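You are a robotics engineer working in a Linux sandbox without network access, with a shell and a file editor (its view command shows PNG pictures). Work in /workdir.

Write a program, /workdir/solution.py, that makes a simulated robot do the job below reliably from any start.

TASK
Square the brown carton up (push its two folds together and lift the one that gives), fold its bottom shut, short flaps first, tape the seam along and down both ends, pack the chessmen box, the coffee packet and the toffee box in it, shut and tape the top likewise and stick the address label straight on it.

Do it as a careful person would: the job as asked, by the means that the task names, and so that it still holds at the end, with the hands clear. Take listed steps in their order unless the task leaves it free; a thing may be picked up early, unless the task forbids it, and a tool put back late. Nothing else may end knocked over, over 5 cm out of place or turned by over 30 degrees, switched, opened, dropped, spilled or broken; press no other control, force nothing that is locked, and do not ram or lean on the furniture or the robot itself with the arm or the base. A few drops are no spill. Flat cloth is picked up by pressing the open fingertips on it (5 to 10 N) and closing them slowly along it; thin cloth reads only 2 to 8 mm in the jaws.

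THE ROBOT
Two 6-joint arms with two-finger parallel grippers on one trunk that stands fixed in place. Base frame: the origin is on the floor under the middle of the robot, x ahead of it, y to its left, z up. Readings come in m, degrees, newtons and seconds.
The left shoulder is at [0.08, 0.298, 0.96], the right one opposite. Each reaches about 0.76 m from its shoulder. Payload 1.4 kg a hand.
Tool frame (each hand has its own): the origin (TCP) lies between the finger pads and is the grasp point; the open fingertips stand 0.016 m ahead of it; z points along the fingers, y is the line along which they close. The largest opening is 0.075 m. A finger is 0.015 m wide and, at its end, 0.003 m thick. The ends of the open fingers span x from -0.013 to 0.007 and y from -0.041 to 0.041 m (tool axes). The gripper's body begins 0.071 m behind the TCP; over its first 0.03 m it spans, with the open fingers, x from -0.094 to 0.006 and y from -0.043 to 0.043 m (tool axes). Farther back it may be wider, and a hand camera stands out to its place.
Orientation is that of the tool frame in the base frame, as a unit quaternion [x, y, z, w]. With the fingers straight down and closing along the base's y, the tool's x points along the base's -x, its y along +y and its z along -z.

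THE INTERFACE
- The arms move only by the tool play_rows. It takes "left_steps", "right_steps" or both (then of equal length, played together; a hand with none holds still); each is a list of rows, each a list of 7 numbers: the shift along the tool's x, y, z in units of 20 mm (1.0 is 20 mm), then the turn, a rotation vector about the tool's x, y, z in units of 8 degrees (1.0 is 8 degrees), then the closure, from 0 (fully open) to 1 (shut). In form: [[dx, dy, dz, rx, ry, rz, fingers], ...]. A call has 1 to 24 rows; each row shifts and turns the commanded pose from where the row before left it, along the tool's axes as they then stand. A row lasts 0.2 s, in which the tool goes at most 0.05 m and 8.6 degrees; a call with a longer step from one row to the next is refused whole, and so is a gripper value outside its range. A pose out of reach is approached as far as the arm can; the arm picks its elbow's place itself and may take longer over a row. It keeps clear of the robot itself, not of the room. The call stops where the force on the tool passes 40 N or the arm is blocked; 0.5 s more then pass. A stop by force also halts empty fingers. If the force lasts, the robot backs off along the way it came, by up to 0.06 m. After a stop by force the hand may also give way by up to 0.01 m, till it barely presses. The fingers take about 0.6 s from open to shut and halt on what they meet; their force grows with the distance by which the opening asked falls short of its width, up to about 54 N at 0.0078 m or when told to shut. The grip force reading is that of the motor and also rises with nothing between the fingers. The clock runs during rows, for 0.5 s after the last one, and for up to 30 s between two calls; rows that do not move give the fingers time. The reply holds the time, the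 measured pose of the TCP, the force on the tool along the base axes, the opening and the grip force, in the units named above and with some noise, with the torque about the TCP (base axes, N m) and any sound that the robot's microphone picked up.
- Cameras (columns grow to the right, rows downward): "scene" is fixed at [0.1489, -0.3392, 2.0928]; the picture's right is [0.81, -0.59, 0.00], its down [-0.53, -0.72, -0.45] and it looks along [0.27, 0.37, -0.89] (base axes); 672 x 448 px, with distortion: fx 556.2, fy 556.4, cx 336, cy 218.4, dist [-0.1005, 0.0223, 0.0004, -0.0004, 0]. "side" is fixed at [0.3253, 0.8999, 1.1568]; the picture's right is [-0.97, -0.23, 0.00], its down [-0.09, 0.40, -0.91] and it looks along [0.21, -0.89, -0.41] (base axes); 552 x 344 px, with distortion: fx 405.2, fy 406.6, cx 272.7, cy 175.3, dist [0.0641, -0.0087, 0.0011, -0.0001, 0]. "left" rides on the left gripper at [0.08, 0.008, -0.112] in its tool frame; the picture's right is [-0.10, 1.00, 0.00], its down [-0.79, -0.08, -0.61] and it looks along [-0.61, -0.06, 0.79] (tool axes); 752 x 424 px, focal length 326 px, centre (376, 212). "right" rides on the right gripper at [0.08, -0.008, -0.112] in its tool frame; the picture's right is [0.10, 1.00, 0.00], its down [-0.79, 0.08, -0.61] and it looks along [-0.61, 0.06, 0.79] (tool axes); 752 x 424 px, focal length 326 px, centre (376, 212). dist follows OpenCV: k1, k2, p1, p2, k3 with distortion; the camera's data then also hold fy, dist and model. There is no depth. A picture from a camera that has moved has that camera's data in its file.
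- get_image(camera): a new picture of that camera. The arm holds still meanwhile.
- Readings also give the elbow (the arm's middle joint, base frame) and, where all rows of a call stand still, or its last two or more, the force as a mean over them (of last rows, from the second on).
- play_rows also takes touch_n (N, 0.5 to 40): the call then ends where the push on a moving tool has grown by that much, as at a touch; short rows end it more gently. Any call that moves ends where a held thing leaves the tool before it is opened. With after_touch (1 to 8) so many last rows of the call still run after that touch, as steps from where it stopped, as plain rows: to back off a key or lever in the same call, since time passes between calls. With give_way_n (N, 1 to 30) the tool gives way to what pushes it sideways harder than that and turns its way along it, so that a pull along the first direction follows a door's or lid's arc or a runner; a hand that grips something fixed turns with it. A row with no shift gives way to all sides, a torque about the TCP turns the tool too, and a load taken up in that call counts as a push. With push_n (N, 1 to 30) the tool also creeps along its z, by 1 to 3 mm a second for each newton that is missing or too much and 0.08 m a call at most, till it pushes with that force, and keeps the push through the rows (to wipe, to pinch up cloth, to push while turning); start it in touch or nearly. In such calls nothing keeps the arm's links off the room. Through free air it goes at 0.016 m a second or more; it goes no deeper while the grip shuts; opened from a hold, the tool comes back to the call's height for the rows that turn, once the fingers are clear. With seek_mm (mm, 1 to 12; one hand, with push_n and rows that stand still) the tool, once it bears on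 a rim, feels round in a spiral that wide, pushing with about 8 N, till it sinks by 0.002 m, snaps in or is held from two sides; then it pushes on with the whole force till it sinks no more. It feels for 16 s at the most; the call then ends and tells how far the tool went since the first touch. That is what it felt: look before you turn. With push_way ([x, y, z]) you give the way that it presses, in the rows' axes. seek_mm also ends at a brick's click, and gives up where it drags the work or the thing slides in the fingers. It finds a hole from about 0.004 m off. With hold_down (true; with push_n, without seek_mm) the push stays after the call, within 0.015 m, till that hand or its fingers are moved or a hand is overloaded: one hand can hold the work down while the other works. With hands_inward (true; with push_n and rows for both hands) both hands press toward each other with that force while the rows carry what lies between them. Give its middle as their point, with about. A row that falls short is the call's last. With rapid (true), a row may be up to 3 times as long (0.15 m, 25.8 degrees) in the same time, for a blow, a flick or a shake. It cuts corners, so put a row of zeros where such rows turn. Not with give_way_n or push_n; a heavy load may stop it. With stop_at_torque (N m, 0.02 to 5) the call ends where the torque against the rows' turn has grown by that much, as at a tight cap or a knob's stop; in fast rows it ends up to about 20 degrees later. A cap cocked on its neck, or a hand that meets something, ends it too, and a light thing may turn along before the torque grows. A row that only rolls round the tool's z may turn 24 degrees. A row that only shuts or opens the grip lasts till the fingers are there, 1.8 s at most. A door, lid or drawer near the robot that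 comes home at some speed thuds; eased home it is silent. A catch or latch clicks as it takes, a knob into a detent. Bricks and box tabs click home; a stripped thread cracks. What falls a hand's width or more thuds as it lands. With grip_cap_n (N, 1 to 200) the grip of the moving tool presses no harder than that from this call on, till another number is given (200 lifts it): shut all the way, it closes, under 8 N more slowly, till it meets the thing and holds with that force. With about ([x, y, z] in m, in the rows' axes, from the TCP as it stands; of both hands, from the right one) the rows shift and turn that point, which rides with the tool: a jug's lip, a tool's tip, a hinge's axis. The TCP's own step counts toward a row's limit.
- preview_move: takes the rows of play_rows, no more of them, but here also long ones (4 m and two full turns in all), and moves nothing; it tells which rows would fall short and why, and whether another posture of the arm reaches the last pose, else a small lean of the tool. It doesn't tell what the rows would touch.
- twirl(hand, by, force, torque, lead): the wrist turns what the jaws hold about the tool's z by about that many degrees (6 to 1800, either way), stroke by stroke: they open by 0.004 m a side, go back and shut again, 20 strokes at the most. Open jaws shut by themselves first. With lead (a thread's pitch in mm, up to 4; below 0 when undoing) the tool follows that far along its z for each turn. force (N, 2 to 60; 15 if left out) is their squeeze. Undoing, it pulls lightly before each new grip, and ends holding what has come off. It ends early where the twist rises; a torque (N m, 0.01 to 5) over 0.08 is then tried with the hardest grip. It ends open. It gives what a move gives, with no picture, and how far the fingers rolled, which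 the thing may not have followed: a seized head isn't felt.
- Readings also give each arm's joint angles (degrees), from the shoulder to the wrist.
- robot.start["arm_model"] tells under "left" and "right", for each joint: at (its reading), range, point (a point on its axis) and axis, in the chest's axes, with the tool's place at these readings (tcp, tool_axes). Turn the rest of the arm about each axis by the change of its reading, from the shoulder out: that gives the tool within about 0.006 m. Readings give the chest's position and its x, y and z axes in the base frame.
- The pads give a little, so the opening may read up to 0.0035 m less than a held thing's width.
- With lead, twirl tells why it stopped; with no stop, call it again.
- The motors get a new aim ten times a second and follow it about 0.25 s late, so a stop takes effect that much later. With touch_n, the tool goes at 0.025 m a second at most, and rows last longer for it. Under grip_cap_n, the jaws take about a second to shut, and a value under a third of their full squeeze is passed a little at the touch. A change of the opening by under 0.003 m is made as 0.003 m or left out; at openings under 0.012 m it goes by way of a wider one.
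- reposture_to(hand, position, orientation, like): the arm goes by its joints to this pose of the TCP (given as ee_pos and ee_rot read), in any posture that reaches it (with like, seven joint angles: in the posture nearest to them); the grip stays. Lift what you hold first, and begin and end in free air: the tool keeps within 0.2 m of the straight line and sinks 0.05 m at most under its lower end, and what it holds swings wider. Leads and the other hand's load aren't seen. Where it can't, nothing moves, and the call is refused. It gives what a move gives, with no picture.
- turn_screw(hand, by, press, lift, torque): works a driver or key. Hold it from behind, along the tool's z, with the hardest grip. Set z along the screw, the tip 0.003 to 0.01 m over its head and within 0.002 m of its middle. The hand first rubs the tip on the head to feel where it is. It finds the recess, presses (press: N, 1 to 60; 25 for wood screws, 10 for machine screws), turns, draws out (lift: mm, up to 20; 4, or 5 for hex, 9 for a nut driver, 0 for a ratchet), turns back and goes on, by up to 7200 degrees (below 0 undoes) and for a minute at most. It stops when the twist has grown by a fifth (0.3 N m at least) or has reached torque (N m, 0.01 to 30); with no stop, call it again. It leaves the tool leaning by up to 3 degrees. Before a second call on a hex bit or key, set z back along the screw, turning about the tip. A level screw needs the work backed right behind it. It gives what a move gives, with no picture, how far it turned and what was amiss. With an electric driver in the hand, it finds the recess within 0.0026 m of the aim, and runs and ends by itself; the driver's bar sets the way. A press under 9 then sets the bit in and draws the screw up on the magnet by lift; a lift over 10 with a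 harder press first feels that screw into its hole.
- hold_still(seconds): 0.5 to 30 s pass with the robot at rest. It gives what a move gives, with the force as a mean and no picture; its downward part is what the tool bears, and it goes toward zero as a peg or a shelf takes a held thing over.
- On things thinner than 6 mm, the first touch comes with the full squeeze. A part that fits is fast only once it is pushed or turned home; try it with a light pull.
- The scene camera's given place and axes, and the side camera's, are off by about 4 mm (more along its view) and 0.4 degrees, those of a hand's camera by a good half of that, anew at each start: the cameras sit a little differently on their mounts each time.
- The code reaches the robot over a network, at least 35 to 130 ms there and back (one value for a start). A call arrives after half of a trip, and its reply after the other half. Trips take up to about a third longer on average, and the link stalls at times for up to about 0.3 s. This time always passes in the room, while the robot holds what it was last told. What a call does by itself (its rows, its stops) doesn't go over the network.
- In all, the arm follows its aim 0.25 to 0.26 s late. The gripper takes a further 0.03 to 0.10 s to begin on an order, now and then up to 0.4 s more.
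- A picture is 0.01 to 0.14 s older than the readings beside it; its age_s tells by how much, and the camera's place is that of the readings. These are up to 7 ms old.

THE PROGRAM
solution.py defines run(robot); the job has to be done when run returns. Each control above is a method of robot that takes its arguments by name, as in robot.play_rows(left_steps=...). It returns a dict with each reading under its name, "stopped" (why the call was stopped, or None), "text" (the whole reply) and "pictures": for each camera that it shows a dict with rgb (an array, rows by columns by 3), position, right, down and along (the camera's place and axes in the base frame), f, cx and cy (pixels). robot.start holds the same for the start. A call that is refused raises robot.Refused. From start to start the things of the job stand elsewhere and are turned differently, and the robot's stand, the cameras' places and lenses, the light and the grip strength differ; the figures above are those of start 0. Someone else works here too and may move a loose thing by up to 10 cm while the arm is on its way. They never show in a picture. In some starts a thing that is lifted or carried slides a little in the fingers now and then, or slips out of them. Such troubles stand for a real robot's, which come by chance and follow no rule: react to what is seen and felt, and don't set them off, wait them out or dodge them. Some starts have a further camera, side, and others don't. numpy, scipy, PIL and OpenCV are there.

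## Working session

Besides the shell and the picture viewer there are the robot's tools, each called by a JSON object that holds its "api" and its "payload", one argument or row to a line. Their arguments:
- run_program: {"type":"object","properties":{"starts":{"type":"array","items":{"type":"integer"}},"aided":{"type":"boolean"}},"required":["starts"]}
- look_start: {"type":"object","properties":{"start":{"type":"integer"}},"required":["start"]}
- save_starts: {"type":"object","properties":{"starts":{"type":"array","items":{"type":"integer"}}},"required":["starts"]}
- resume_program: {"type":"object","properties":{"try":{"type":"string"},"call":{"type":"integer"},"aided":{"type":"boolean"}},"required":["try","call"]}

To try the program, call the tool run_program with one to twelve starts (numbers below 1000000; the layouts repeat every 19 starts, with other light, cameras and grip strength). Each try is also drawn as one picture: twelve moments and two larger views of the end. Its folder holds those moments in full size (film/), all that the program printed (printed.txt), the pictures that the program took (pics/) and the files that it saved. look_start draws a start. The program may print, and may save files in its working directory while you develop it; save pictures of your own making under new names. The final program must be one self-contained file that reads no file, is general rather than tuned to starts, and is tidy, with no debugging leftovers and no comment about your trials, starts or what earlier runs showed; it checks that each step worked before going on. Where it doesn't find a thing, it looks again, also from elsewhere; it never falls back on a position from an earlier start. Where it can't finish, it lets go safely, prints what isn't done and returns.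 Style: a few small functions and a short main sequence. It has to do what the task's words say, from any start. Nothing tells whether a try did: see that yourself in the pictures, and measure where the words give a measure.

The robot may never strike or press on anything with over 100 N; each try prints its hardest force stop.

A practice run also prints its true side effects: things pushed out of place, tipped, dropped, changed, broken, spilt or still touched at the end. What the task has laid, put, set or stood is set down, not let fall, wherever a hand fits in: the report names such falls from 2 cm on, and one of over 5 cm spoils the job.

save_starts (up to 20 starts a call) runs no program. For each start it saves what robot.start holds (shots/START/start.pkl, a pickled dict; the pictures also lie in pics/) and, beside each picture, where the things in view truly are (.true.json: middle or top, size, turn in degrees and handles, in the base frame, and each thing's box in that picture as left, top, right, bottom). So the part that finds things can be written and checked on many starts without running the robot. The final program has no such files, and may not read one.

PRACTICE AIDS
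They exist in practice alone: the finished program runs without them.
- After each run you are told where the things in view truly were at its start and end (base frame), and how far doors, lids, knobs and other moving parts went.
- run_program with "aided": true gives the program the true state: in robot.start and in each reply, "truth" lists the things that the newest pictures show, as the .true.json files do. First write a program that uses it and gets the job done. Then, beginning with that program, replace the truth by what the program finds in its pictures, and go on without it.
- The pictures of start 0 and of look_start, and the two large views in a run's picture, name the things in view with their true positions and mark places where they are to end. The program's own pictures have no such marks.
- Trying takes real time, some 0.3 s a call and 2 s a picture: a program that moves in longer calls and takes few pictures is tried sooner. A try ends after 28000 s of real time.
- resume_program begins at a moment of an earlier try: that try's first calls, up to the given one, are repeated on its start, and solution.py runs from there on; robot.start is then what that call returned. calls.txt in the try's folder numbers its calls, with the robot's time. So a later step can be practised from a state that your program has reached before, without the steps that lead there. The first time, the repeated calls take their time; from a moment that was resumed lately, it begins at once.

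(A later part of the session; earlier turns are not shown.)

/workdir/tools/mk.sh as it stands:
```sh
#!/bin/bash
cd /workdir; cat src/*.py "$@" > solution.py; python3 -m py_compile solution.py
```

```bash
cd /workdir; tools/mk.sh; cat src/90_debug.py
```

```text
import pickle
import sys
import time
import traceback

np.set_printoptions(precision=4, suppress=True, linewidth=200)


Body.force = lambda self, hand: np.array(self.now[hand + "_ft_force"])


def true_carton(T, last=None):
    """pose (z toward the true bottom), angle, folds of (true top, true bottom)."""
    sides = ("front", "right", "back", "left")
    angle = next((T[f"brown carton {s} wall"]["now"] for s in ("left", "right") if f"brown carton {s} wall" in T), 90)
    folds = [[T.get(f"brown carton {s} {e} flap", {}).get("now", last[2][k][i] if last else 0) for i, s in enumerate(sides)] for k, e in enumerate(("top", "bottom"))]
    M = Carton(np.eye(4), angle, *folds).boxes().mean(1)
    names = [n for s in sides for n in ("brown carton" if s == "front" else f"brown carton {s} wall", f"brown carton {s} top flap", f"brown carton {s} bottom flap")]
    A, B = np.array([(m, T[n]["centre"]) for m, n in zip(M, names) if n in T]).transpose(1, 0, 2)
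    R = Rot.align_vectors(B - B.mean(0), A - A.mean(0))[0].as_matrix()
    return pose(B.mean(0) - R @ A.mean(0), R), angle, folds


def truly(b, name, like=None):
    T = {t["name"]: t for t in getattr(b.robot, "truth", None) or []}
    if name == "carton" and sum("carton" in n for n in T) > 3:
        b.last = P, a, f = true_carton(T, getattr(b, "last", None))
        return Carton(P, a, *f).renamed(like.pose[:3, :3] if like else turn(Z, 50))
    t = T.get(dict(gun="red tape gun", label="address label").get(name, name))
    if t:
        thing = MODELS[name].moved(pose(t["centre"], turn(Z, t["yaw"] + 90 * (name == "label"))) @ pose((-0.093, -0.017, 0) if name == "gun" else (0, 0, 0)))
        thing.tilt = t.get("tilt")
        return thing


def report(room, name, thing, met, tries):
    b = room.body
    t = truly(b, name, thing)
    e = ""
    if t:
        e = f"err={((thing.pose - t.pose)[:3, 3] * 1000).round().astype(int)} {(heading(thing.pose) - heading(t.pose) + 90) % 180 - 90:.1f}" + (f" a{thing.angle - t.angle:.0f}" if name == "carton" else f" tilt {t.tilt}" * bool(t.tilt))
    if met < 0.45 or name == "carton" or tries == 0 or (t and (np.linalg.norm((thing.pose - t.pose)[:3, 3]) > 0.008 or abs((heading(thing.pose) - heading(t.pose) + 90) % 180 - 90) > 4)):
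      print(f"  see #{getattr(b.robot, 'n', 0)} {name[:6]} met={met:.2f}/{tries}", thing if name == "carton" else f"{thing.pose[:3, 3].round(3)} yaw={heading(thing.pose):.0f}", e)


def check(b, room, tag):
    if hasattr(b, "dry"):
        return b.dry(tag)
    for c in globals().get("CAMS", ()):
        b.picture(c)
    lag = lambda h: np.round((at(b.tool(h), TIP * Z) - at(b.goal[h].T, TIP * Z)) * 1000).astype(int)
    print(f" {tag} #{b.robot.n}", tag not in ("gripped", "put") and truly(b, "carton", room.things.get("carton")) or "", *[f"| {h[0]} {lag(h)} {apart(b.tool(h), b.goal[h].T)[1]:.0f}d F={b.force(h).round().astype(int)} o={b.opening(h) * 1000:.1f}" for h in HANDS if apart(b.goal[h].T, REST[h])[0] > 0.02 and (h in room.held or not room.held)], b.now.get("heard", "")[:30])


def troubled(b, room):
    print("   at", "/".join(f"{f.name}" for f in traceback.extract_tb(sys.exc_info()[2])[1:]), f"#{b.robot.n}", [round(b.opening(h) * 1000, 1) for h in HANDS], b.heard[-30:])
    b.troubles = getattr(b, "troubles", 0) + 1
    if b.troubles > globals().get("TROUBLES", 12):
        raise RuntimeError("enough")


def true_roller(b, c):
    C = truly(b, "carton", c)
    for t in b.robot.truth or []:
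        if "gun" in t["name"] and C:
            h = t["handles"][0]
            m, h = at(inv(up(C.pose, TOP)), [t["centre"], h["centre"] if isinstance(h, dict) else h])
            z = complex(*(m - h)[::2]) / complex(0.093, -0.017)
            p = complex(*m[::2]) + z / abs(z) * complex(0.231 - 0.093, 0.05)
            return f"true {p.real * 1000:.0f} {(h[1] + (m - h)[1] * 2.48) * 1000:.0f} {p.imag * 1000:.0f} s{np.degrees(np.angle(-z)):.0f} c{(at(inv(c.pose), C.pose[:3, 3]) * 1000).round().astype(int)}"
    return ""


def rolled(b, c, grip):
    if not hasattr(b, "dry"):
        P = at(inv(c.pose) @ b.tool("left") @ inv(grip), ROLLER) - TOP * Z
        print(f"  roller #{b.robot.n}", (P * 1000).round().astype(int), (b.force("left") @ c.pose[:3, :3]).round().astype(int), true_roller(b, c), f"o={b.opening('left') * 1000:.1f}", b.now.get("heard", "")[:40])
        for k in globals().get("CAMS", ()):
            b.picture(k)


class Logged:
    """Counts and records the calls."""

    def __init__(self, robot, first=0):
        self.robot, self.start, self.Refused, self.n, self.log, self.truth = robot, robot.start, robot.Refused, first, [], None
        self.states = {}

    def __getattr__(self, name):
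        def call(**k):
            self.states[self.n] = pickle.dumps(snapshot(*self.owner, None))
            r = getattr(self.robot, name)(**k)
            self.n += 1
            self.truth = (self.truth or []) * (name == "get_image") + (r.get("truth") or [])
            self.log.append(dict(n=self.n, name=name, args={a: v for a, v in k.items() if "steps" not in a}, **{a: v for a, v in r.items() if a not in ("pictures", "text")}))
            return r
        return call


def plain(v):
    if isinstance(v, (Thing, Carton, Step, Arm)):
        return ("object", type(v).__name__, plain(vars(v)))
    return {k: plain(x) for k, x in v.items()} if isinstance(v, dict) else v


def revive(v):
    if isinstance(v, tuple) and len(v) == 3 and isinstance(v[0], str) and v[0] == "object":
        o = object.__new__(globals()[v[1]])
        vars(o).update(revive(v[2]))
        return o
    return {k: revive(x) for k, x in v.items()} if isinstance(v, dict) else v


def snapshot(b, room, k):
    return plain(dict(k=k, n=b.robot.n, body={a: v for a, v in vars(b).items() if a not in ("robot", "now")}, room={a: v for a, v in vars(room).items() if a != "body"}))


def mark(b, room, k, text):
    print(f"== {k} {text} #{getattr(b.robot, 'n', 0)} t={b.now['time']:.0f} cpu={time.process_time():.0f}")
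    if not hasattr(b, "dry"):
        pickle.dump(snapshot(b, room, k), open(f"state{k}.pkl", "wb"))


final_run = run


def run(robot):
    state = revive(pickle.loads(STATE)) if "STATE" in globals() else None
    robot = Logged(robot, state["n"] if state else 0)
    if state:
        b = object.__new__(Body)
        vars(b).update({"clamped": {}, "astray": set(), **state["body"]}, robot=robot, now=robot.start)
    else:
        b = Body(robot)
    room = Room(b)
    vars(room).update(state["room"] if state else {})
    robot.owner = b, room
    try:
        if "test" in globals():
            test(b, room)
        else:
            work(b, room, state["k"] if state else 0, globals().get("LAST", 99))
    except Exception:
        print("".join(l[:150] + "\n" for l in traceback.format_exc().split("\n") if "~~" not in l and "^^" not in l))
    pickle.dump(robot.log, open("log.pkl", "wb"))
    pickle.dump({**robot.states, robot.n: pickle.dumps(snapshot(b, room, None))}, open("states.pkl", "wb"))
    print(" " * 3000)
```

{"api": "run_program", "payload": {
  "starts": [20,22,25,28,29,34],
  "aided": true
}}

```text
start 20: the program ran to its end; ended at 1433 s after 794 calls; force stops 5, the hardest at 61 N; side effects: parcel left top is still touched; parcel front top is still touched; picture: runs/075_start20/film.png
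truly, at the start (base frame, m): brown carton middle [0.392, 0.188, 0.742], turned -102.0 degrees; chessmen box middle [0.379, -0.135, 0.761], turned -167.0 degrees; brown carton inside top [0.349, 0.197, 0.818], turned -102.0 degrees; coffee packet middle [0.606, -0.16, 0.76], turned 125.0 degrees; toffee box middle [0.546, 0.026, 0.757], turned -64.0 degrees; address label middle [0.371, -0.307, 0.815], turned -82.0 degrees; brown carton left wall middle [0.4, 0.222, 0.748], turned to 2.0 degrees (shut 90.0, open 0.0); brown carton left bottom flap middle [0.317, 0.24, 0.748], turned to 0.0 degrees (shut 90.0, open 0.0); brown carton front bottom flap middle [0.306, 0.207, 0.742], turned to 0.0 degrees (shut 90.0, open 0.0); brown carton back wall middle [0.361, 0.042, 0.751], turned to 178.0 degrees (shut 90.0, open 0.0); brown carton left top flap middle [0.483, 0.205, 0.748], turned to 0.0 degrees (shut 90.0, open 0.0); brown carton front top flap middle [0.479, 0.17, 0.742], turned to 0.0 degrees (shut 90.0, open 0.0); brown carton back bottom flap middle [0.274, 0.06, 0.751], turned to 0.0 degrees (shut 90.0, open 0.0); brown carton right wall middle [0.354, 0.007, 0.744], turned to 2.0 degrees (shut 90.0, open 0.0); brown carton back top flap middle [0.448, 0.023, 0.751], turned to 0.0 degrees (shut 90.0, open 0.0); brown carton right bottom flap middle [0.271, 0.025, 0.744], turned to -0.0 degrees (shut 90.0, open 0.0)
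truly, at the end (base frame, m): brown carton middle [0.447, 0.125, 0.792], turned -115.0 degrees; chessmen box middle [0.336, 0.161, 0.768], turned 64.0 degrees; coffee packet middle [0.403, 0.137, 0.767], turned 66.0 degrees; toffee box middle [0.378, 0.147, 0.806], turned 62.0 degrees; address label middle [0.371, -0.307, 0.815], turned -82.0 degrees; brown carton left top flap middle [0.409, 0.222, 0.832], turned to 101.2 degrees (shut 90.0, open 0.0); brown carton front top flap middle [0.449, 0.124, 0.881], turned to -4.2 degrees (shut 90.0, open 0.0); brown carton left wall middle [0.423, 0.257, 0.792], turned to 87.8 degrees (shut 90.0, open 0.0); brown carton left bottom flap middle [0.408, 0.222, 0.745], turned to 89.7 degrees (shut 90.0, open 0.0); brown carton right top flap middle [0.329, 0.054, 0.877], turned to 0.0 degrees (shut 90.0, open 0.0); brown carton front bottom flap middle [0.412, 0.142, 0.742], turned to 90.0 degrees (shut 90.0, open 0.0); brown carton back top flap middle [0.305, 0.185, 0.881], turned to -0.3 degrees (shut 90.0, open 0.0); brown carton back wall middle [0.305, 0.185, 0.792], turned to 92.2 degrees (shut 90.0, open 0.0); brown carton back bottom flap middle [0.34, 0.169, 0.742], turned to 90.0 degrees (shut 90.0, open 0.0); brown carton right bottom flap middle [0.344, 0.089, 0.745], turned to 89.7 degrees (shut 90.0, open 0.0); brown carton right wall middle [0.329, 0.054, 0.792], turned to 87.8 degrees (shut 90.0, open 0.0)
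truly, parts that move: brown carton left wall turns from 90 (shut) to 0 (open) degrees: 2 at the start, 2 to 135 on the way, 87.8 at the end; brown carton left bottom flap turns from 90 (shut) to 0 (open) degrees: 0 at the start, 0 to 148.5 on the way, 89.7 at the end; brown carton front bottom flap turns from 90 (shut) to 0 (open) degrees: 0 at the start, 0 to 90.3 on the way, 90 at the end; brown carton back wall turns from 90 (shut) to 0 (open) degrees: 178 at the start, 45 to 178 on the way, 92.2 at the end; brown carton left top flap turns from 90 (shut) to 0 (open) degrees: 0 at the start, 0 to 101.5 on the way, 101.2 at the end; brown carton front top flap turns from 90 (shut) to 0 (open) degrees: 0 at the start, -9.9 to 8.3 on the way, -4.2 at the end; brown carton back bottom flap turns from 90 (shut) to 0 (open) degrees: 0 at the start, -11 to 90.3 on the way, 90 at the end; brown carton right wall turns from 90 (shut) to 0 (open) degrees: 2 at the start, 2 to 135 on the way, 87.8 at the end

start 22: the program ran to its end; ended at 1120 s after 655 calls; force stops 5, the hardest at 64 N; side effects: none; picture: runs/075_start22/film.png
truly, at the start (base frame, m): brown carton middle [0.431, 0.234, 0.742], turned -87.0 degrees; chessmen box middle [0.481, -0.118, 0.761], turned -4.0 degrees; brown carton inside top [0.386, 0.231, 0.818], turned -87.0 degrees; coffee packet middle [0.539, -0.245, 0.76], turned -29.0 degrees; toffee box middle [0.281, -0.108, 0.757], turned 12.0 degrees; address label middle [0.356, -0.275, 0.815], turned -88.0 degrees; label feeder middle [0.382, -0.274, 0.777], turned -88.0 degrees; brown carton back bottom flap middle [0.35, 0.079, 0.751], turned to 0.0 degrees (shut 90.0, open 0.0); brown carton right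 bottom flap middle [0.356, 0.044, 0.744], turned to -0.0 degrees (shut 90.0, open 0.0); brown carton front bottom flap middle [0.342, 0.229, 0.742], turned to 0.0 degrees (shut 90.0, open 0.0); brown carton left bottom flap middle [0.344, 0.264, 0.748], turned to 0.0 degrees (shut 90.0, open 0.0); brown carton right wall middle [0.441, 0.049, 0.744], turned to 2.0 degrees (shut 90.0, open 0.0); brown carton back wall middle [0.439, 0.084, 0.751], turned to 178.0 degrees (shut 90.0, open 0.0); brown carton left wall middle [0.429, 0.269, 0.748], turned to 2.0 degrees (shut 90.0, open 0.0); brown carton back top flap middle [0.528, 0.089, 0.751], turned to 0.0 degrees (shut 90.0, open 0.0); brown carton front top flap middle [0.52, 0.238, 0.742], turned to 0.0 degrees (shut 90.0, open 0.0)
truly, at the end (base frame, m): brown carton middle [0.453, 0.095, 0.792], turned -120.0 degrees; chessmen box middle [0.346, 0.145, 0.768], turned -116.0 degrees; coffee packet middle [0.409, 0.112, 0.767], turned -120.0 degrees; toffee box middle [0.385, 0.123, 0.805], turned 58.0 degrees; address label middle [0.356, -0.275, 0.815], turned -88.0 degrees; brown carton back top flap middle [0.316, 0.167, 0.881], turned to -0.4 degrees (shut 90.0, open 0.0); brown carton left top flap middle [0.425, 0.198, 0.858], turned to 60.1 degrees (shut 90.0, open 0.0); brown carton left wall middle [0.44, 0.228, 0.792], turned to 87.6 degrees (shut 90.0, open 0.0); brown carton back wall middle [0.317, 0.167, 0.792], turned to 92.4 degrees (shut 90.0, open 0.0); brown carton right top flap middle [0.329, 0.035, 0.877], turned to 1.1 degrees (shut 90.0, open 0.0); label feeder middle [0.382, -0.274, 0.777], turned -88.0 degrees; brown carton front top flap middle [0.453, 0.095, 0.881], turned to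 -1.2 degrees (shut 90.0, open 0.0); red tape gun middle [0.339, 0.587, 0.769], turned -21.0 degrees; brown carton right wall middle [0.329, 0.034, 0.792], turned to 87.6 degrees (shut 90.0, open 0.0); brown carton right bottom flap middle [0.346, 0.068, 0.745], turned to 89.7 degrees (shut 90.0, open 0.0)
truly, parts that move: brown carton back bottom flap turns from 90 (shut) to 0 (open) degrees: 0 at the start, -10.9 to 90.3 on the way, 90 at the end; brown carton right bottom flap turns from 90 (shut) to 0 (open) degrees: -0 at the start, -0 to 98.7 on the way, 89.7 at the end; brown carton front bottom flap turns from 90 (shut) to 0 (open) degrees: 0 at the start, 0 to 90.3 on the way, 90 at the end; brown carton left bottom flap turns from 90 (shut) to 0 (open) degrees: 0 at the start, 0 to 145.9 on the way, 89.7 at the end; brown carton right wall turns from 90 (shut) to 0 (open) degrees: 2 at the start, 2 to 135 on the way, 87.6 at the end; brown carton back wall turns from 90 (shut) to 0 (open) degrees: 178 at the start, 45 to 178 on the way, 92.4 at the end; brown carton left wall turns from 90 (shut) to 0 (open) degrees: 2 at the start, 2 to 135 on the way, 87.6 at the end; brown carton back top flap turns from 90 (shut) to 0 (open) degrees: 0 at the start, -3.3 to 4.4 on the way, -0.4 at the end

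start 25: the program ran to its end; ended at 277 s after 153 calls; force stops 0; side effects: none; picture: runs/075_start25/film.png
truly, at the start (base frame, m): brown carton middle [0.425, 0.29, 0.742], turned -90.0 degrees; chessmen box middle [0.52, -0.074, 0.761], turned -93.0 degrees; brown carton inside top [0.38, 0.29, 0.818], turned -90.0 degrees; coffee packet middle [0.557, -0.246, 0.76], turned 148.0 degrees; toffee box middle [0.608, 0.238, 0.757], turned 69.0 degrees; address label middle [0.355, -0.155, 0.815], turned -90.0 degrees; brown carton front bottom flap middle [0.336, 0.29, 0.742], turned to 0.0 degrees (shut 90.0, open 0.0); brown carton left bottom flap middle [0.34, 0.325, 0.748], turned to 0.0 degrees (shut 90.0, open 0.0); brown carton left wall middle [0.425, 0.325, 0.748], turned to 2.0 degrees (shut 90.0, open 0.0); brown carton back bottom flap middle [0.336, 0.14, 0.751], turned to 0.0 degrees (shut 90.0, open 0.0); brown carton back wall middle [0.425, 0.14, 0.751], turned to 178.0 degrees (shut 90.0, open 0.0); brown carton right bottom flap middle [0.34, 0.105, 0.744], turned to -0.0 degrees (shut 90.0, open 0.0); brown carton left top flap middle [0.51, 0.325, 0.748], turned to 0.0 degrees (shut 90.0, open 0.0); brown carton right wall middle [0.425, 0.105, 0.744], turned to 2.0 degrees (shut 90.0, open 0.0); brown carton front top flap middle [0.514, 0.29, 0.742], turned to 0.0 degrees (shut 90.0, open 0.0); label feeder middle [0.381, -0.155, 0.777], turned -90.0 degrees
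truly, at the end (base frame, m): brown carton middle [0.425, 0.29, 0.742], turned -90.0 degrees; chessmen box middle [0.52, -0.074, 0.761], turned -93.0 degrees; brown carton inside top [0.38, 0.29, 0.818], turned -90.0 degrees; coffee packet middle [0.557, -0.246, 0.76], turned 148.0 degrees; toffee box middle [0.608, 0.238, 0.757], turned 69.0 degrees; address label middle [0.355, -0.155, 0.815], turned -90.0 degrees; brown carton left bottom flap middle [0.34, 0.325, 0.748], turned to 0.0 degrees (shut 90.0, open 0.0); brown carton front bottom flap middle [0.336, 0.29, 0.742], turned to 0.0 degrees (shut 90.0, open 0.0); brown carton left wall middle [0.425, 0.325, 0.748], turned to 2.0 degrees (shut 90.0, open 0.0); label feeder middle [0.381, -0.155, 0.777], turned -90.0 degrees; brown carton left top flap middle [0.51, 0.325, 0.748], turned to 0.0 degrees (shut 90.0, open 0.0); brown carton back bottom flap middle [0.336, 0.14, 0.751], turned to 0.0 degrees (shut 90.0, open 0.0); brown carton front top flap middle [0.514, 0.29, 0.742], turned to 0.0 degrees (shut 90.0, open 0.0); brown carton back wall middle [0.425, 0.14, 0.751], turned to 178.0 degrees (shut 90.0, open 0.0); brown carton right bottom flap middle [0.34, 0.105, 0.744], turned to -0.0 degrees (shut 90.0, open 0.0); brown carton right wall middle [0.425, 0.105, 0.744], turned to 2.0 degrees (shut 90.0, open 0.0)
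truly, parts that move: brown carton front bottom flap turns from 90 (shut) to 0 (open) degrees: 0 at the start, 0 to 0 on the way, 0 at the end; brown carton left bottom flap turns from 90 (shut) to 0 (open) degrees: 0 at the start, 0 to 0 on the way, 0 at the end; brown carton left wall turns from 90 (shut) to 0 (open) degrees: 2 at the start, 2 to 2 on the way, 2 at the end; brown carton back bottom flap turns from 90 (shut) to 0 (open) degrees: 0 at the start, 0 to 0 on the way, 0 at the end; brown carton back wall turns from 90 (shut) to 0 (open) degrees: 178 at the start, 178 to 178 on the way, 178 at the end; brown carton right bottom flap turns from 90 (shut) to 0 (open) degrees: -0 at the start, -0 to -0 on the way, -0 at the end; brown carton left top flap turns from 90 (shut) to 0 (open) degrees: 0 at the start, 0 to 0 on the way, 0 at the end; brown carton right wall turns from 90 (shut) to 0 (open) degrees: 2 at the start, 2 to 2 on the way, 2 at the end

start 28: the program ran to its end; ended at 276 s after 154 calls; force stops 0; side effects: none; picture: runs/075_start28/film.png
truly, at the start (base frame, m): brown carton middle [0.375, 0.19, 0.742], turned -90.0 degrees; chessmen box middle [0.55, -0.141, 0.761], turned 102.0 degrees; brown carton inside top [0.33, 0.19, 0.818], turned -90.0 degrees; coffee packet middle [0.464, -0.29, 0.76], turned -82.0 degrees; toffee box middle [0.575, 0.021, 0.757], turned -106.0 degrees; address label middle [0.305, -0.255, 0.815], turned -90.0 degrees; brown carton left wall middle [0.375, 0.225, 0.748], turned to 2.0 degrees (shut 90.0, open 0.0); brown carton left bottom flap middle [0.29, 0.225, 0.748], turned to 0.0 degrees (shut 90.0, open 0.0); brown carton front bottom flap middle [0.286, 0.19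, 0.742], turned to 0.0 degrees (shut 90.0, open 0.0); label feeder middle [0.331, -0.255, 0.777], turned -90.0 degrees; brown carton left top flap middle [0.46, 0.225, 0.748], turned to 0.0 degrees (shut 90.0, open 0.0); brown carton front top flap middle [0.464, 0.19, 0.742], turned to 0.0 degrees (shut 90.0, open 0.0); brown carton right bottom flap middle [0.29, 0.005, 0.744], turned to -0.0 degrees (shut 90.0, open 0.0); brown carton right wall middle [0.375, 0.005, 0.744], turned to 2.0 degrees (shut 90.0, open 0.0); brown carton back wall middle [0.375, 0.04, 0.751], turned to 178.0 degrees (shut 90.0, open 0.0); brown carton back bottom flap middle [0.286, 0.04, 0.751], turned to 0.0 degrees (shut 90.0, open 0.0)
truly, at the end (base frame, m): brown carton middle [0.375, 0.19, 0.742], turned -90.0 degrees; chessmen box middle [0.55, -0.141, 0.761], turned 102.0 degrees; brown carton inside top [0.33, 0.19, 0.818], turned -90.0 degrees; coffee packet middle [0.464, -0.29, 0.76], turned -82.0 degrees; toffee box middle [0.575, 0.021, 0.757], turned -106.0 degrees; address label middle [0.305, -0.255, 0.815], turned -90.0 degrees; label feeder middle [0.331, -0.255, 0.777], turned -90.0 degrees; brown carton left bottom flap middle [0.29, 0.225, 0.748], turned to 0.0 degrees (shut 90.0, open 0.0); brown carton left wall middle [0.375, 0.225, 0.748], turned to 2.0 degrees (shut 90.0, open 0.0); brown carton front bottom flap middle [0.286, 0.19, 0.742], turned to 0.0 degrees (shut 90.0, open 0.0); brown carton left top flap middle [0.46, 0.225, 0.748], turned to 0.0 degrees (shut 90.0, open 0.0); red tape gun middle [0.408, 0.569, 0.769], turned -30.0 degrees; brown carton front top flap middle [0.464, 0.19, 0.742], turned to 0.0 degrees (shut 90.0, open 0.0); brown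 carton back bottom flap middle [0.286, 0.04, 0.751], turned to 0.0 degrees (shut 90.0, open 0.0); brown carton back wall middle [0.375, 0.04, 0.751], turned to 178.0 degrees (shut 90.0, open 0.0); brown carton back top flap middle [0.464, 0.04, 0.751], turned to 0.0 degrees (shut 90.0, open 0.0)
truly, parts that move: brown carton left wall turns from 90 (shut) to 0 (open) degrees: 2 at the start, 2 to 2 on the way, 2 at the end; brown carton left bottom flap turns from 90 (shut) to 0 (open) degrees: 0 at the start, 0 to 0 on the way, 0 at the end; brown carton front bottom flap turns from 90 (shut) to 0 (open) degrees: 0 at the start, 0 to 0 on the way, 0 at the end; brown carton left top flap turns from 90 (shut) to 0 (open) degrees: 0 at the start, 0 to 0 on the way, 0 at the end; brown carton front top flap turns from 90 (shut) to 0 (open) degrees: 0 at the start, 0 to 0 on the way, 0 at the end; brown carton right bottom flap turns from 90 (shut) to 0 (open) degrees: -0 at the start, -0 to -0 on the way, -0 at the end; brown carton right wall turns from 90 (shut) to 0 (open) degrees: 2 at the start, 2 to 2 on the way, 2 at the end; brown carton back wall turns from 90 (shut) to 0 (open) degrees: 178 at the start, 178 to 178 on the way, 178 at the end

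start 29: the program ran to its end; ended at 808 s after 482 calls; force stops 2, the hardest at 43 N; side effects: none; picture: runs/075_start29/film.png
truly, at the start (base frame, m): brown carton middle [0.387, 0.3, 0.742], turned -86.0 degrees; chessmen box middle [0.609, 0.174, 0.761], turned -97.0 degrees; brown carton inside top [0.343, 0.297, 0.818], turned -86.0 degrees; coffee packet middle [0.342, -0.224, 0.76], turned 165.0 degrees; toffee box middle [0.606, -0.026, 0.757], turned -44.0 degrees; address label middle [0.446, -0.039, 0.815], turned -87.0 degrees; brown carton left bottom flap middle [0.3, 0.329, 0.748], turned to 0.0 degrees (shut 90.0, open 0.0); brown carton front bottom flap middle [0.298, 0.294, 0.742], turned to 0.0 degrees (shut 90.0, open 0.0); brown carton left wall middle [0.384, 0.335, 0.748], turned to 2.0 degrees (shut 90.0, open 0.0); brown carton back bottom flap middle [0.31, 0.144, 0.751], turned to 0.0 degrees (shut 90.0, open 0.0); brown carton back wall middle [0.398, 0.151, 0.751], turned to 178.0 degrees (shut 90.0, open 0.0); brown carton left top flap middle [0.469, 0.342, 0.748], turned to 0.0 degrees (shut 90.0, open 0.0); brown carton front top flap middle [0.476, 0.307, 0.742], turned to 0.0 degrees (shut 90.0, open 0.0); brown carton right wall middle [0.401, 0.115, 0.744], turned to 2.0 degrees (shut 90.0, open 0.0); brown carton back top flap middle [0.487, 0.157, 0.751], turned to 0.0 degrees (shut 90.0, open 0.0); label feeder middle [0.471, -0.037, 0.777], turned -87.0 degrees
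truly, at the end (base frame, m): brown carton middle [0.384, 0.183, 0.866], turned -81.0 degrees; chessmen box middle [0.609, 0.174, 0.761], turned -97.0 degrees; brown carton inside top [0.46, 0.196, 0.911], turned -81.0 degrees; coffee packet middle [0.342, -0.224, 0.76], turned 165.0 degrees; toffee box middle [0.606, -0.026, 0.757], turned -44.0 degrees; address label middle [0.445, -0.037, 0.815], turned -87.0 degrees; brown carton left bottom flap middle [0.443, 0.292, 0.951], turned to -0.3 degrees (shut 90.0, open 0.0); brown carton front bottom flap middle [0.385, 0.183, 0.955], turned to 0.6 degrees (shut 90.0, open 0.0); brown carton left wall middle [0.443, 0.292, 0.866], turned to 79.1 degrees (shut 90.0, open 0.0); brown carton left top flap middle [0.443, 0.291, 0.782], turned to 1.2 degrees (shut 90.0, open 0.0); brown carton back bottom flap middle [0.547, 0.181, 0.954], turned to -13.4 degrees (shut 90.0, open 0.0); brown carton front top flap middle [0.385, 0.183, 0.778], turned to 1.2 degrees (shut 90.0, open 0.0); brown carton back wall middle [0.538, 0.18, 0.866], turned to 100.9 degrees (shut 90.0, open 0.0); brown carton right bottom flap middle [0.479, 0.07, 0.951], turned to -1.4 degrees (shut 90.0, open 0.0); brown carton right wall middle [0.479, 0.071, 0.866], turned to 79.1 degrees (shut 90.0, open 0.0); brown carton back top flap middle [0.537, 0.18, 0.778], turned to 1.0 degrees (shut 90.0, open 0.0)
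truly, parts that move: brown carton left bottom flap turns from 90 (shut) to 0 (open) degrees: 0 at the start, -0.3 to 0 on the way, -0.3 at the end; brown carton front bottom flap turns from 90 (shut) to 0 (open) degrees: 0 at the start, 0 to 0.8 on the way, 0.6 at the end; brown carton left wall turns from 90 (shut) to 0 (open) degrees: 2 at the start, 2 to 135 on the way, 79.1 at the end; brown carton back bottom flap turns from 90 (shut) to 0 (open) degrees: 0 at the start, -31.5 to 0.2 on the way, -13.4 at the end; brown carton back wall turns from 90 (shut) to 0 (open) degrees: 178 at the start, 45 to 178 on the way, 100.9 at the end; brown carton left top flap turns from 90 (shut) to 0 (open) degrees: 0 at the start, -0.9 to 2.3 on the way, 1.2 at the end; brown carton front top flap turns from 90 (shut) to 0 (open) degrees: 0 at the start, 0 to 1.4 on the way, 1.2 at the end; brown carton right wall turns from 90 (shut) to 0 (open) degrees: 2 at the start, 2 to 135 on the way, 79.1 at the end

start 34: the program ran to its end; ended at 467 s after 262 calls; force stops 4, the hardest at 48 N; side effects: none; picture: runs/075_start34/film.png
truly, at the start (base frame, m): brown carton middle [0.361, 0.16, 0.742], turned -94.0 degrees; chessmen box middle [0.568, -0.094, 0.761], turned 19.0 degrees; brown carton inside top [0.316, 0.163, 0.818], turned -94.0 degrees; coffee packet middle [0.734, -0.145, 0.76], turned -36.0 degrees; toffee box middle [0.624, 0.149, 0.757], turned 42.0 degrees; address label middle [0.431, -0.261, 0.815], turned -95.0 degrees; brown carton left bottom flap middle [0.278, 0.201, 0.748], turned to 0.0 degrees (shut 90.0, open 0.0); brown carton front bottom flap middle [0.272, 0.166, 0.742], turned to 0.0 degrees (shut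 90.0, open 0.0); brown carton left wall middle [0.363, 0.195, 0.748], turned to 2.0 degrees (shut 90.0, open 0.0); brown carton back bottom flap middle [0.262, 0.016, 0.751], turned to 0.0 degrees (shut 90.0, open 0.0); brown carton back wall middle [0.351, 0.01, 0.751], turned to 178.0 degrees (shut 90.0, open 0.0); brown carton left top flap middle [0.448, 0.19, 0.748], turned to 0.0 degrees (shut 90.0, open 0.0); brown carton front top flap middle [0.449, 0.154, 0.742], turned to 0.0 degrees (shut 90.0, open 0.0); label feeder middle [0.457, -0.264, 0.777], turned -95.0 degrees; brown carton right wall middle [0.349, -0.025, 0.744], turned to 2.0 degrees (shut 90.0, open 0.0); brown carton back top flap middle [0.44, 0.005, 0.751], turned to 0.0 degrees (shut 90.0, open 0.0)
truly, at the end (base frame, m): brown carton middle [0.377, 0.227, 0.742], turned -94.0 degrees; chessmen box middle [0.568, -0.094, 0.761], turned 19.0 degrees; brown carton inside top [0.332, 0.23, 0.818], turned -94.0 degrees; coffee packet middle [0.734, -0.145, 0.76], turned -36.0 degrees; toffee box middle [0.624, 0.149, 0.757], turned 42.0 degrees; address label middle [0.431, -0.261, 0.815], turned -95.0 degrees; brown carton left bottom flap middle [0.294, 0.268, 0.75], turned to -2.3 degrees (shut 90.0, open 0.0); brown carton left wall middle [0.379, 0.262, 0.748], turned to 2.0 degrees (shut 90.0, open 0.0); brown carton front bottom flap middle [0.288, 0.233, 0.744], turned to 2.9 degrees (shut 90.0, open 0.0); brown carton left top flap middle [0.464, 0.256, 0.748], turned to -0.1 degrees (shut 90.0, open 0.0); label feeder middle [0.457, -0.264, 0.777], turned -95.0 degrees; brown carton front top flap middle [0.465, 0.221, 0.742], turned to 0.2 degrees (shut 90.0, open 0.0); red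 tape gun middle [0.518, 0.527, 0.769], turned -39.0 degrees; brown carton back bottom flap middle [0.278, 0.083, 0.751], turned to -0.1 degrees (shut 90.0, open 0.0); brown carton back wall middle [0.367, 0.077, 0.751], turned to 178.0 degrees (shut 90.0, open 0.0); brown carton right wall middle [0.365, 0.042, 0.744], turned to 2.0 degrees (shut 90.0, open 0.0)
truly, parts that move: brown carton left bottom flap turns from 90 (shut) to 0 (open) degrees: 0 at the start, -6.7 to 0 on the way, -2.3 at the end; brown carton front bottom flap turns from 90 (shut) to 0 (open) degrees: 0 at the start, 0 to 5.9 on the way, 2.9 at the end; brown carton left wall turns from 90 (shut) to 0 (open) degrees: 2 at the start, 2 to 2.1 on the way, 2 at the end; brown carton back bottom flap turns from 90 (shut) to 0 (open) degrees: 0 at the start, -3.2 to 0 on the way, -0.1 at the end; brown carton back wall turns from 90 (shut) to 0 (open) degrees: 178 at the start, 177.9 to 178 on the way, 178 at the end; brown carton left top flap turns from 90 (shut) to 0 (open) degrees: 0 at the start, -0.9 to 0.5 on the way, -0.1 at the end; brown carton front top flap turns from 90 (shut) to 0 (open) degrees: 0 at the start, -0.2 to 1 on the way, 0.2 at the end; brown carton right wall turns from 90 (shut) to 0 (open) degrees: 2 at the start, 2 to 2.1 on the way, 2 at the end
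```

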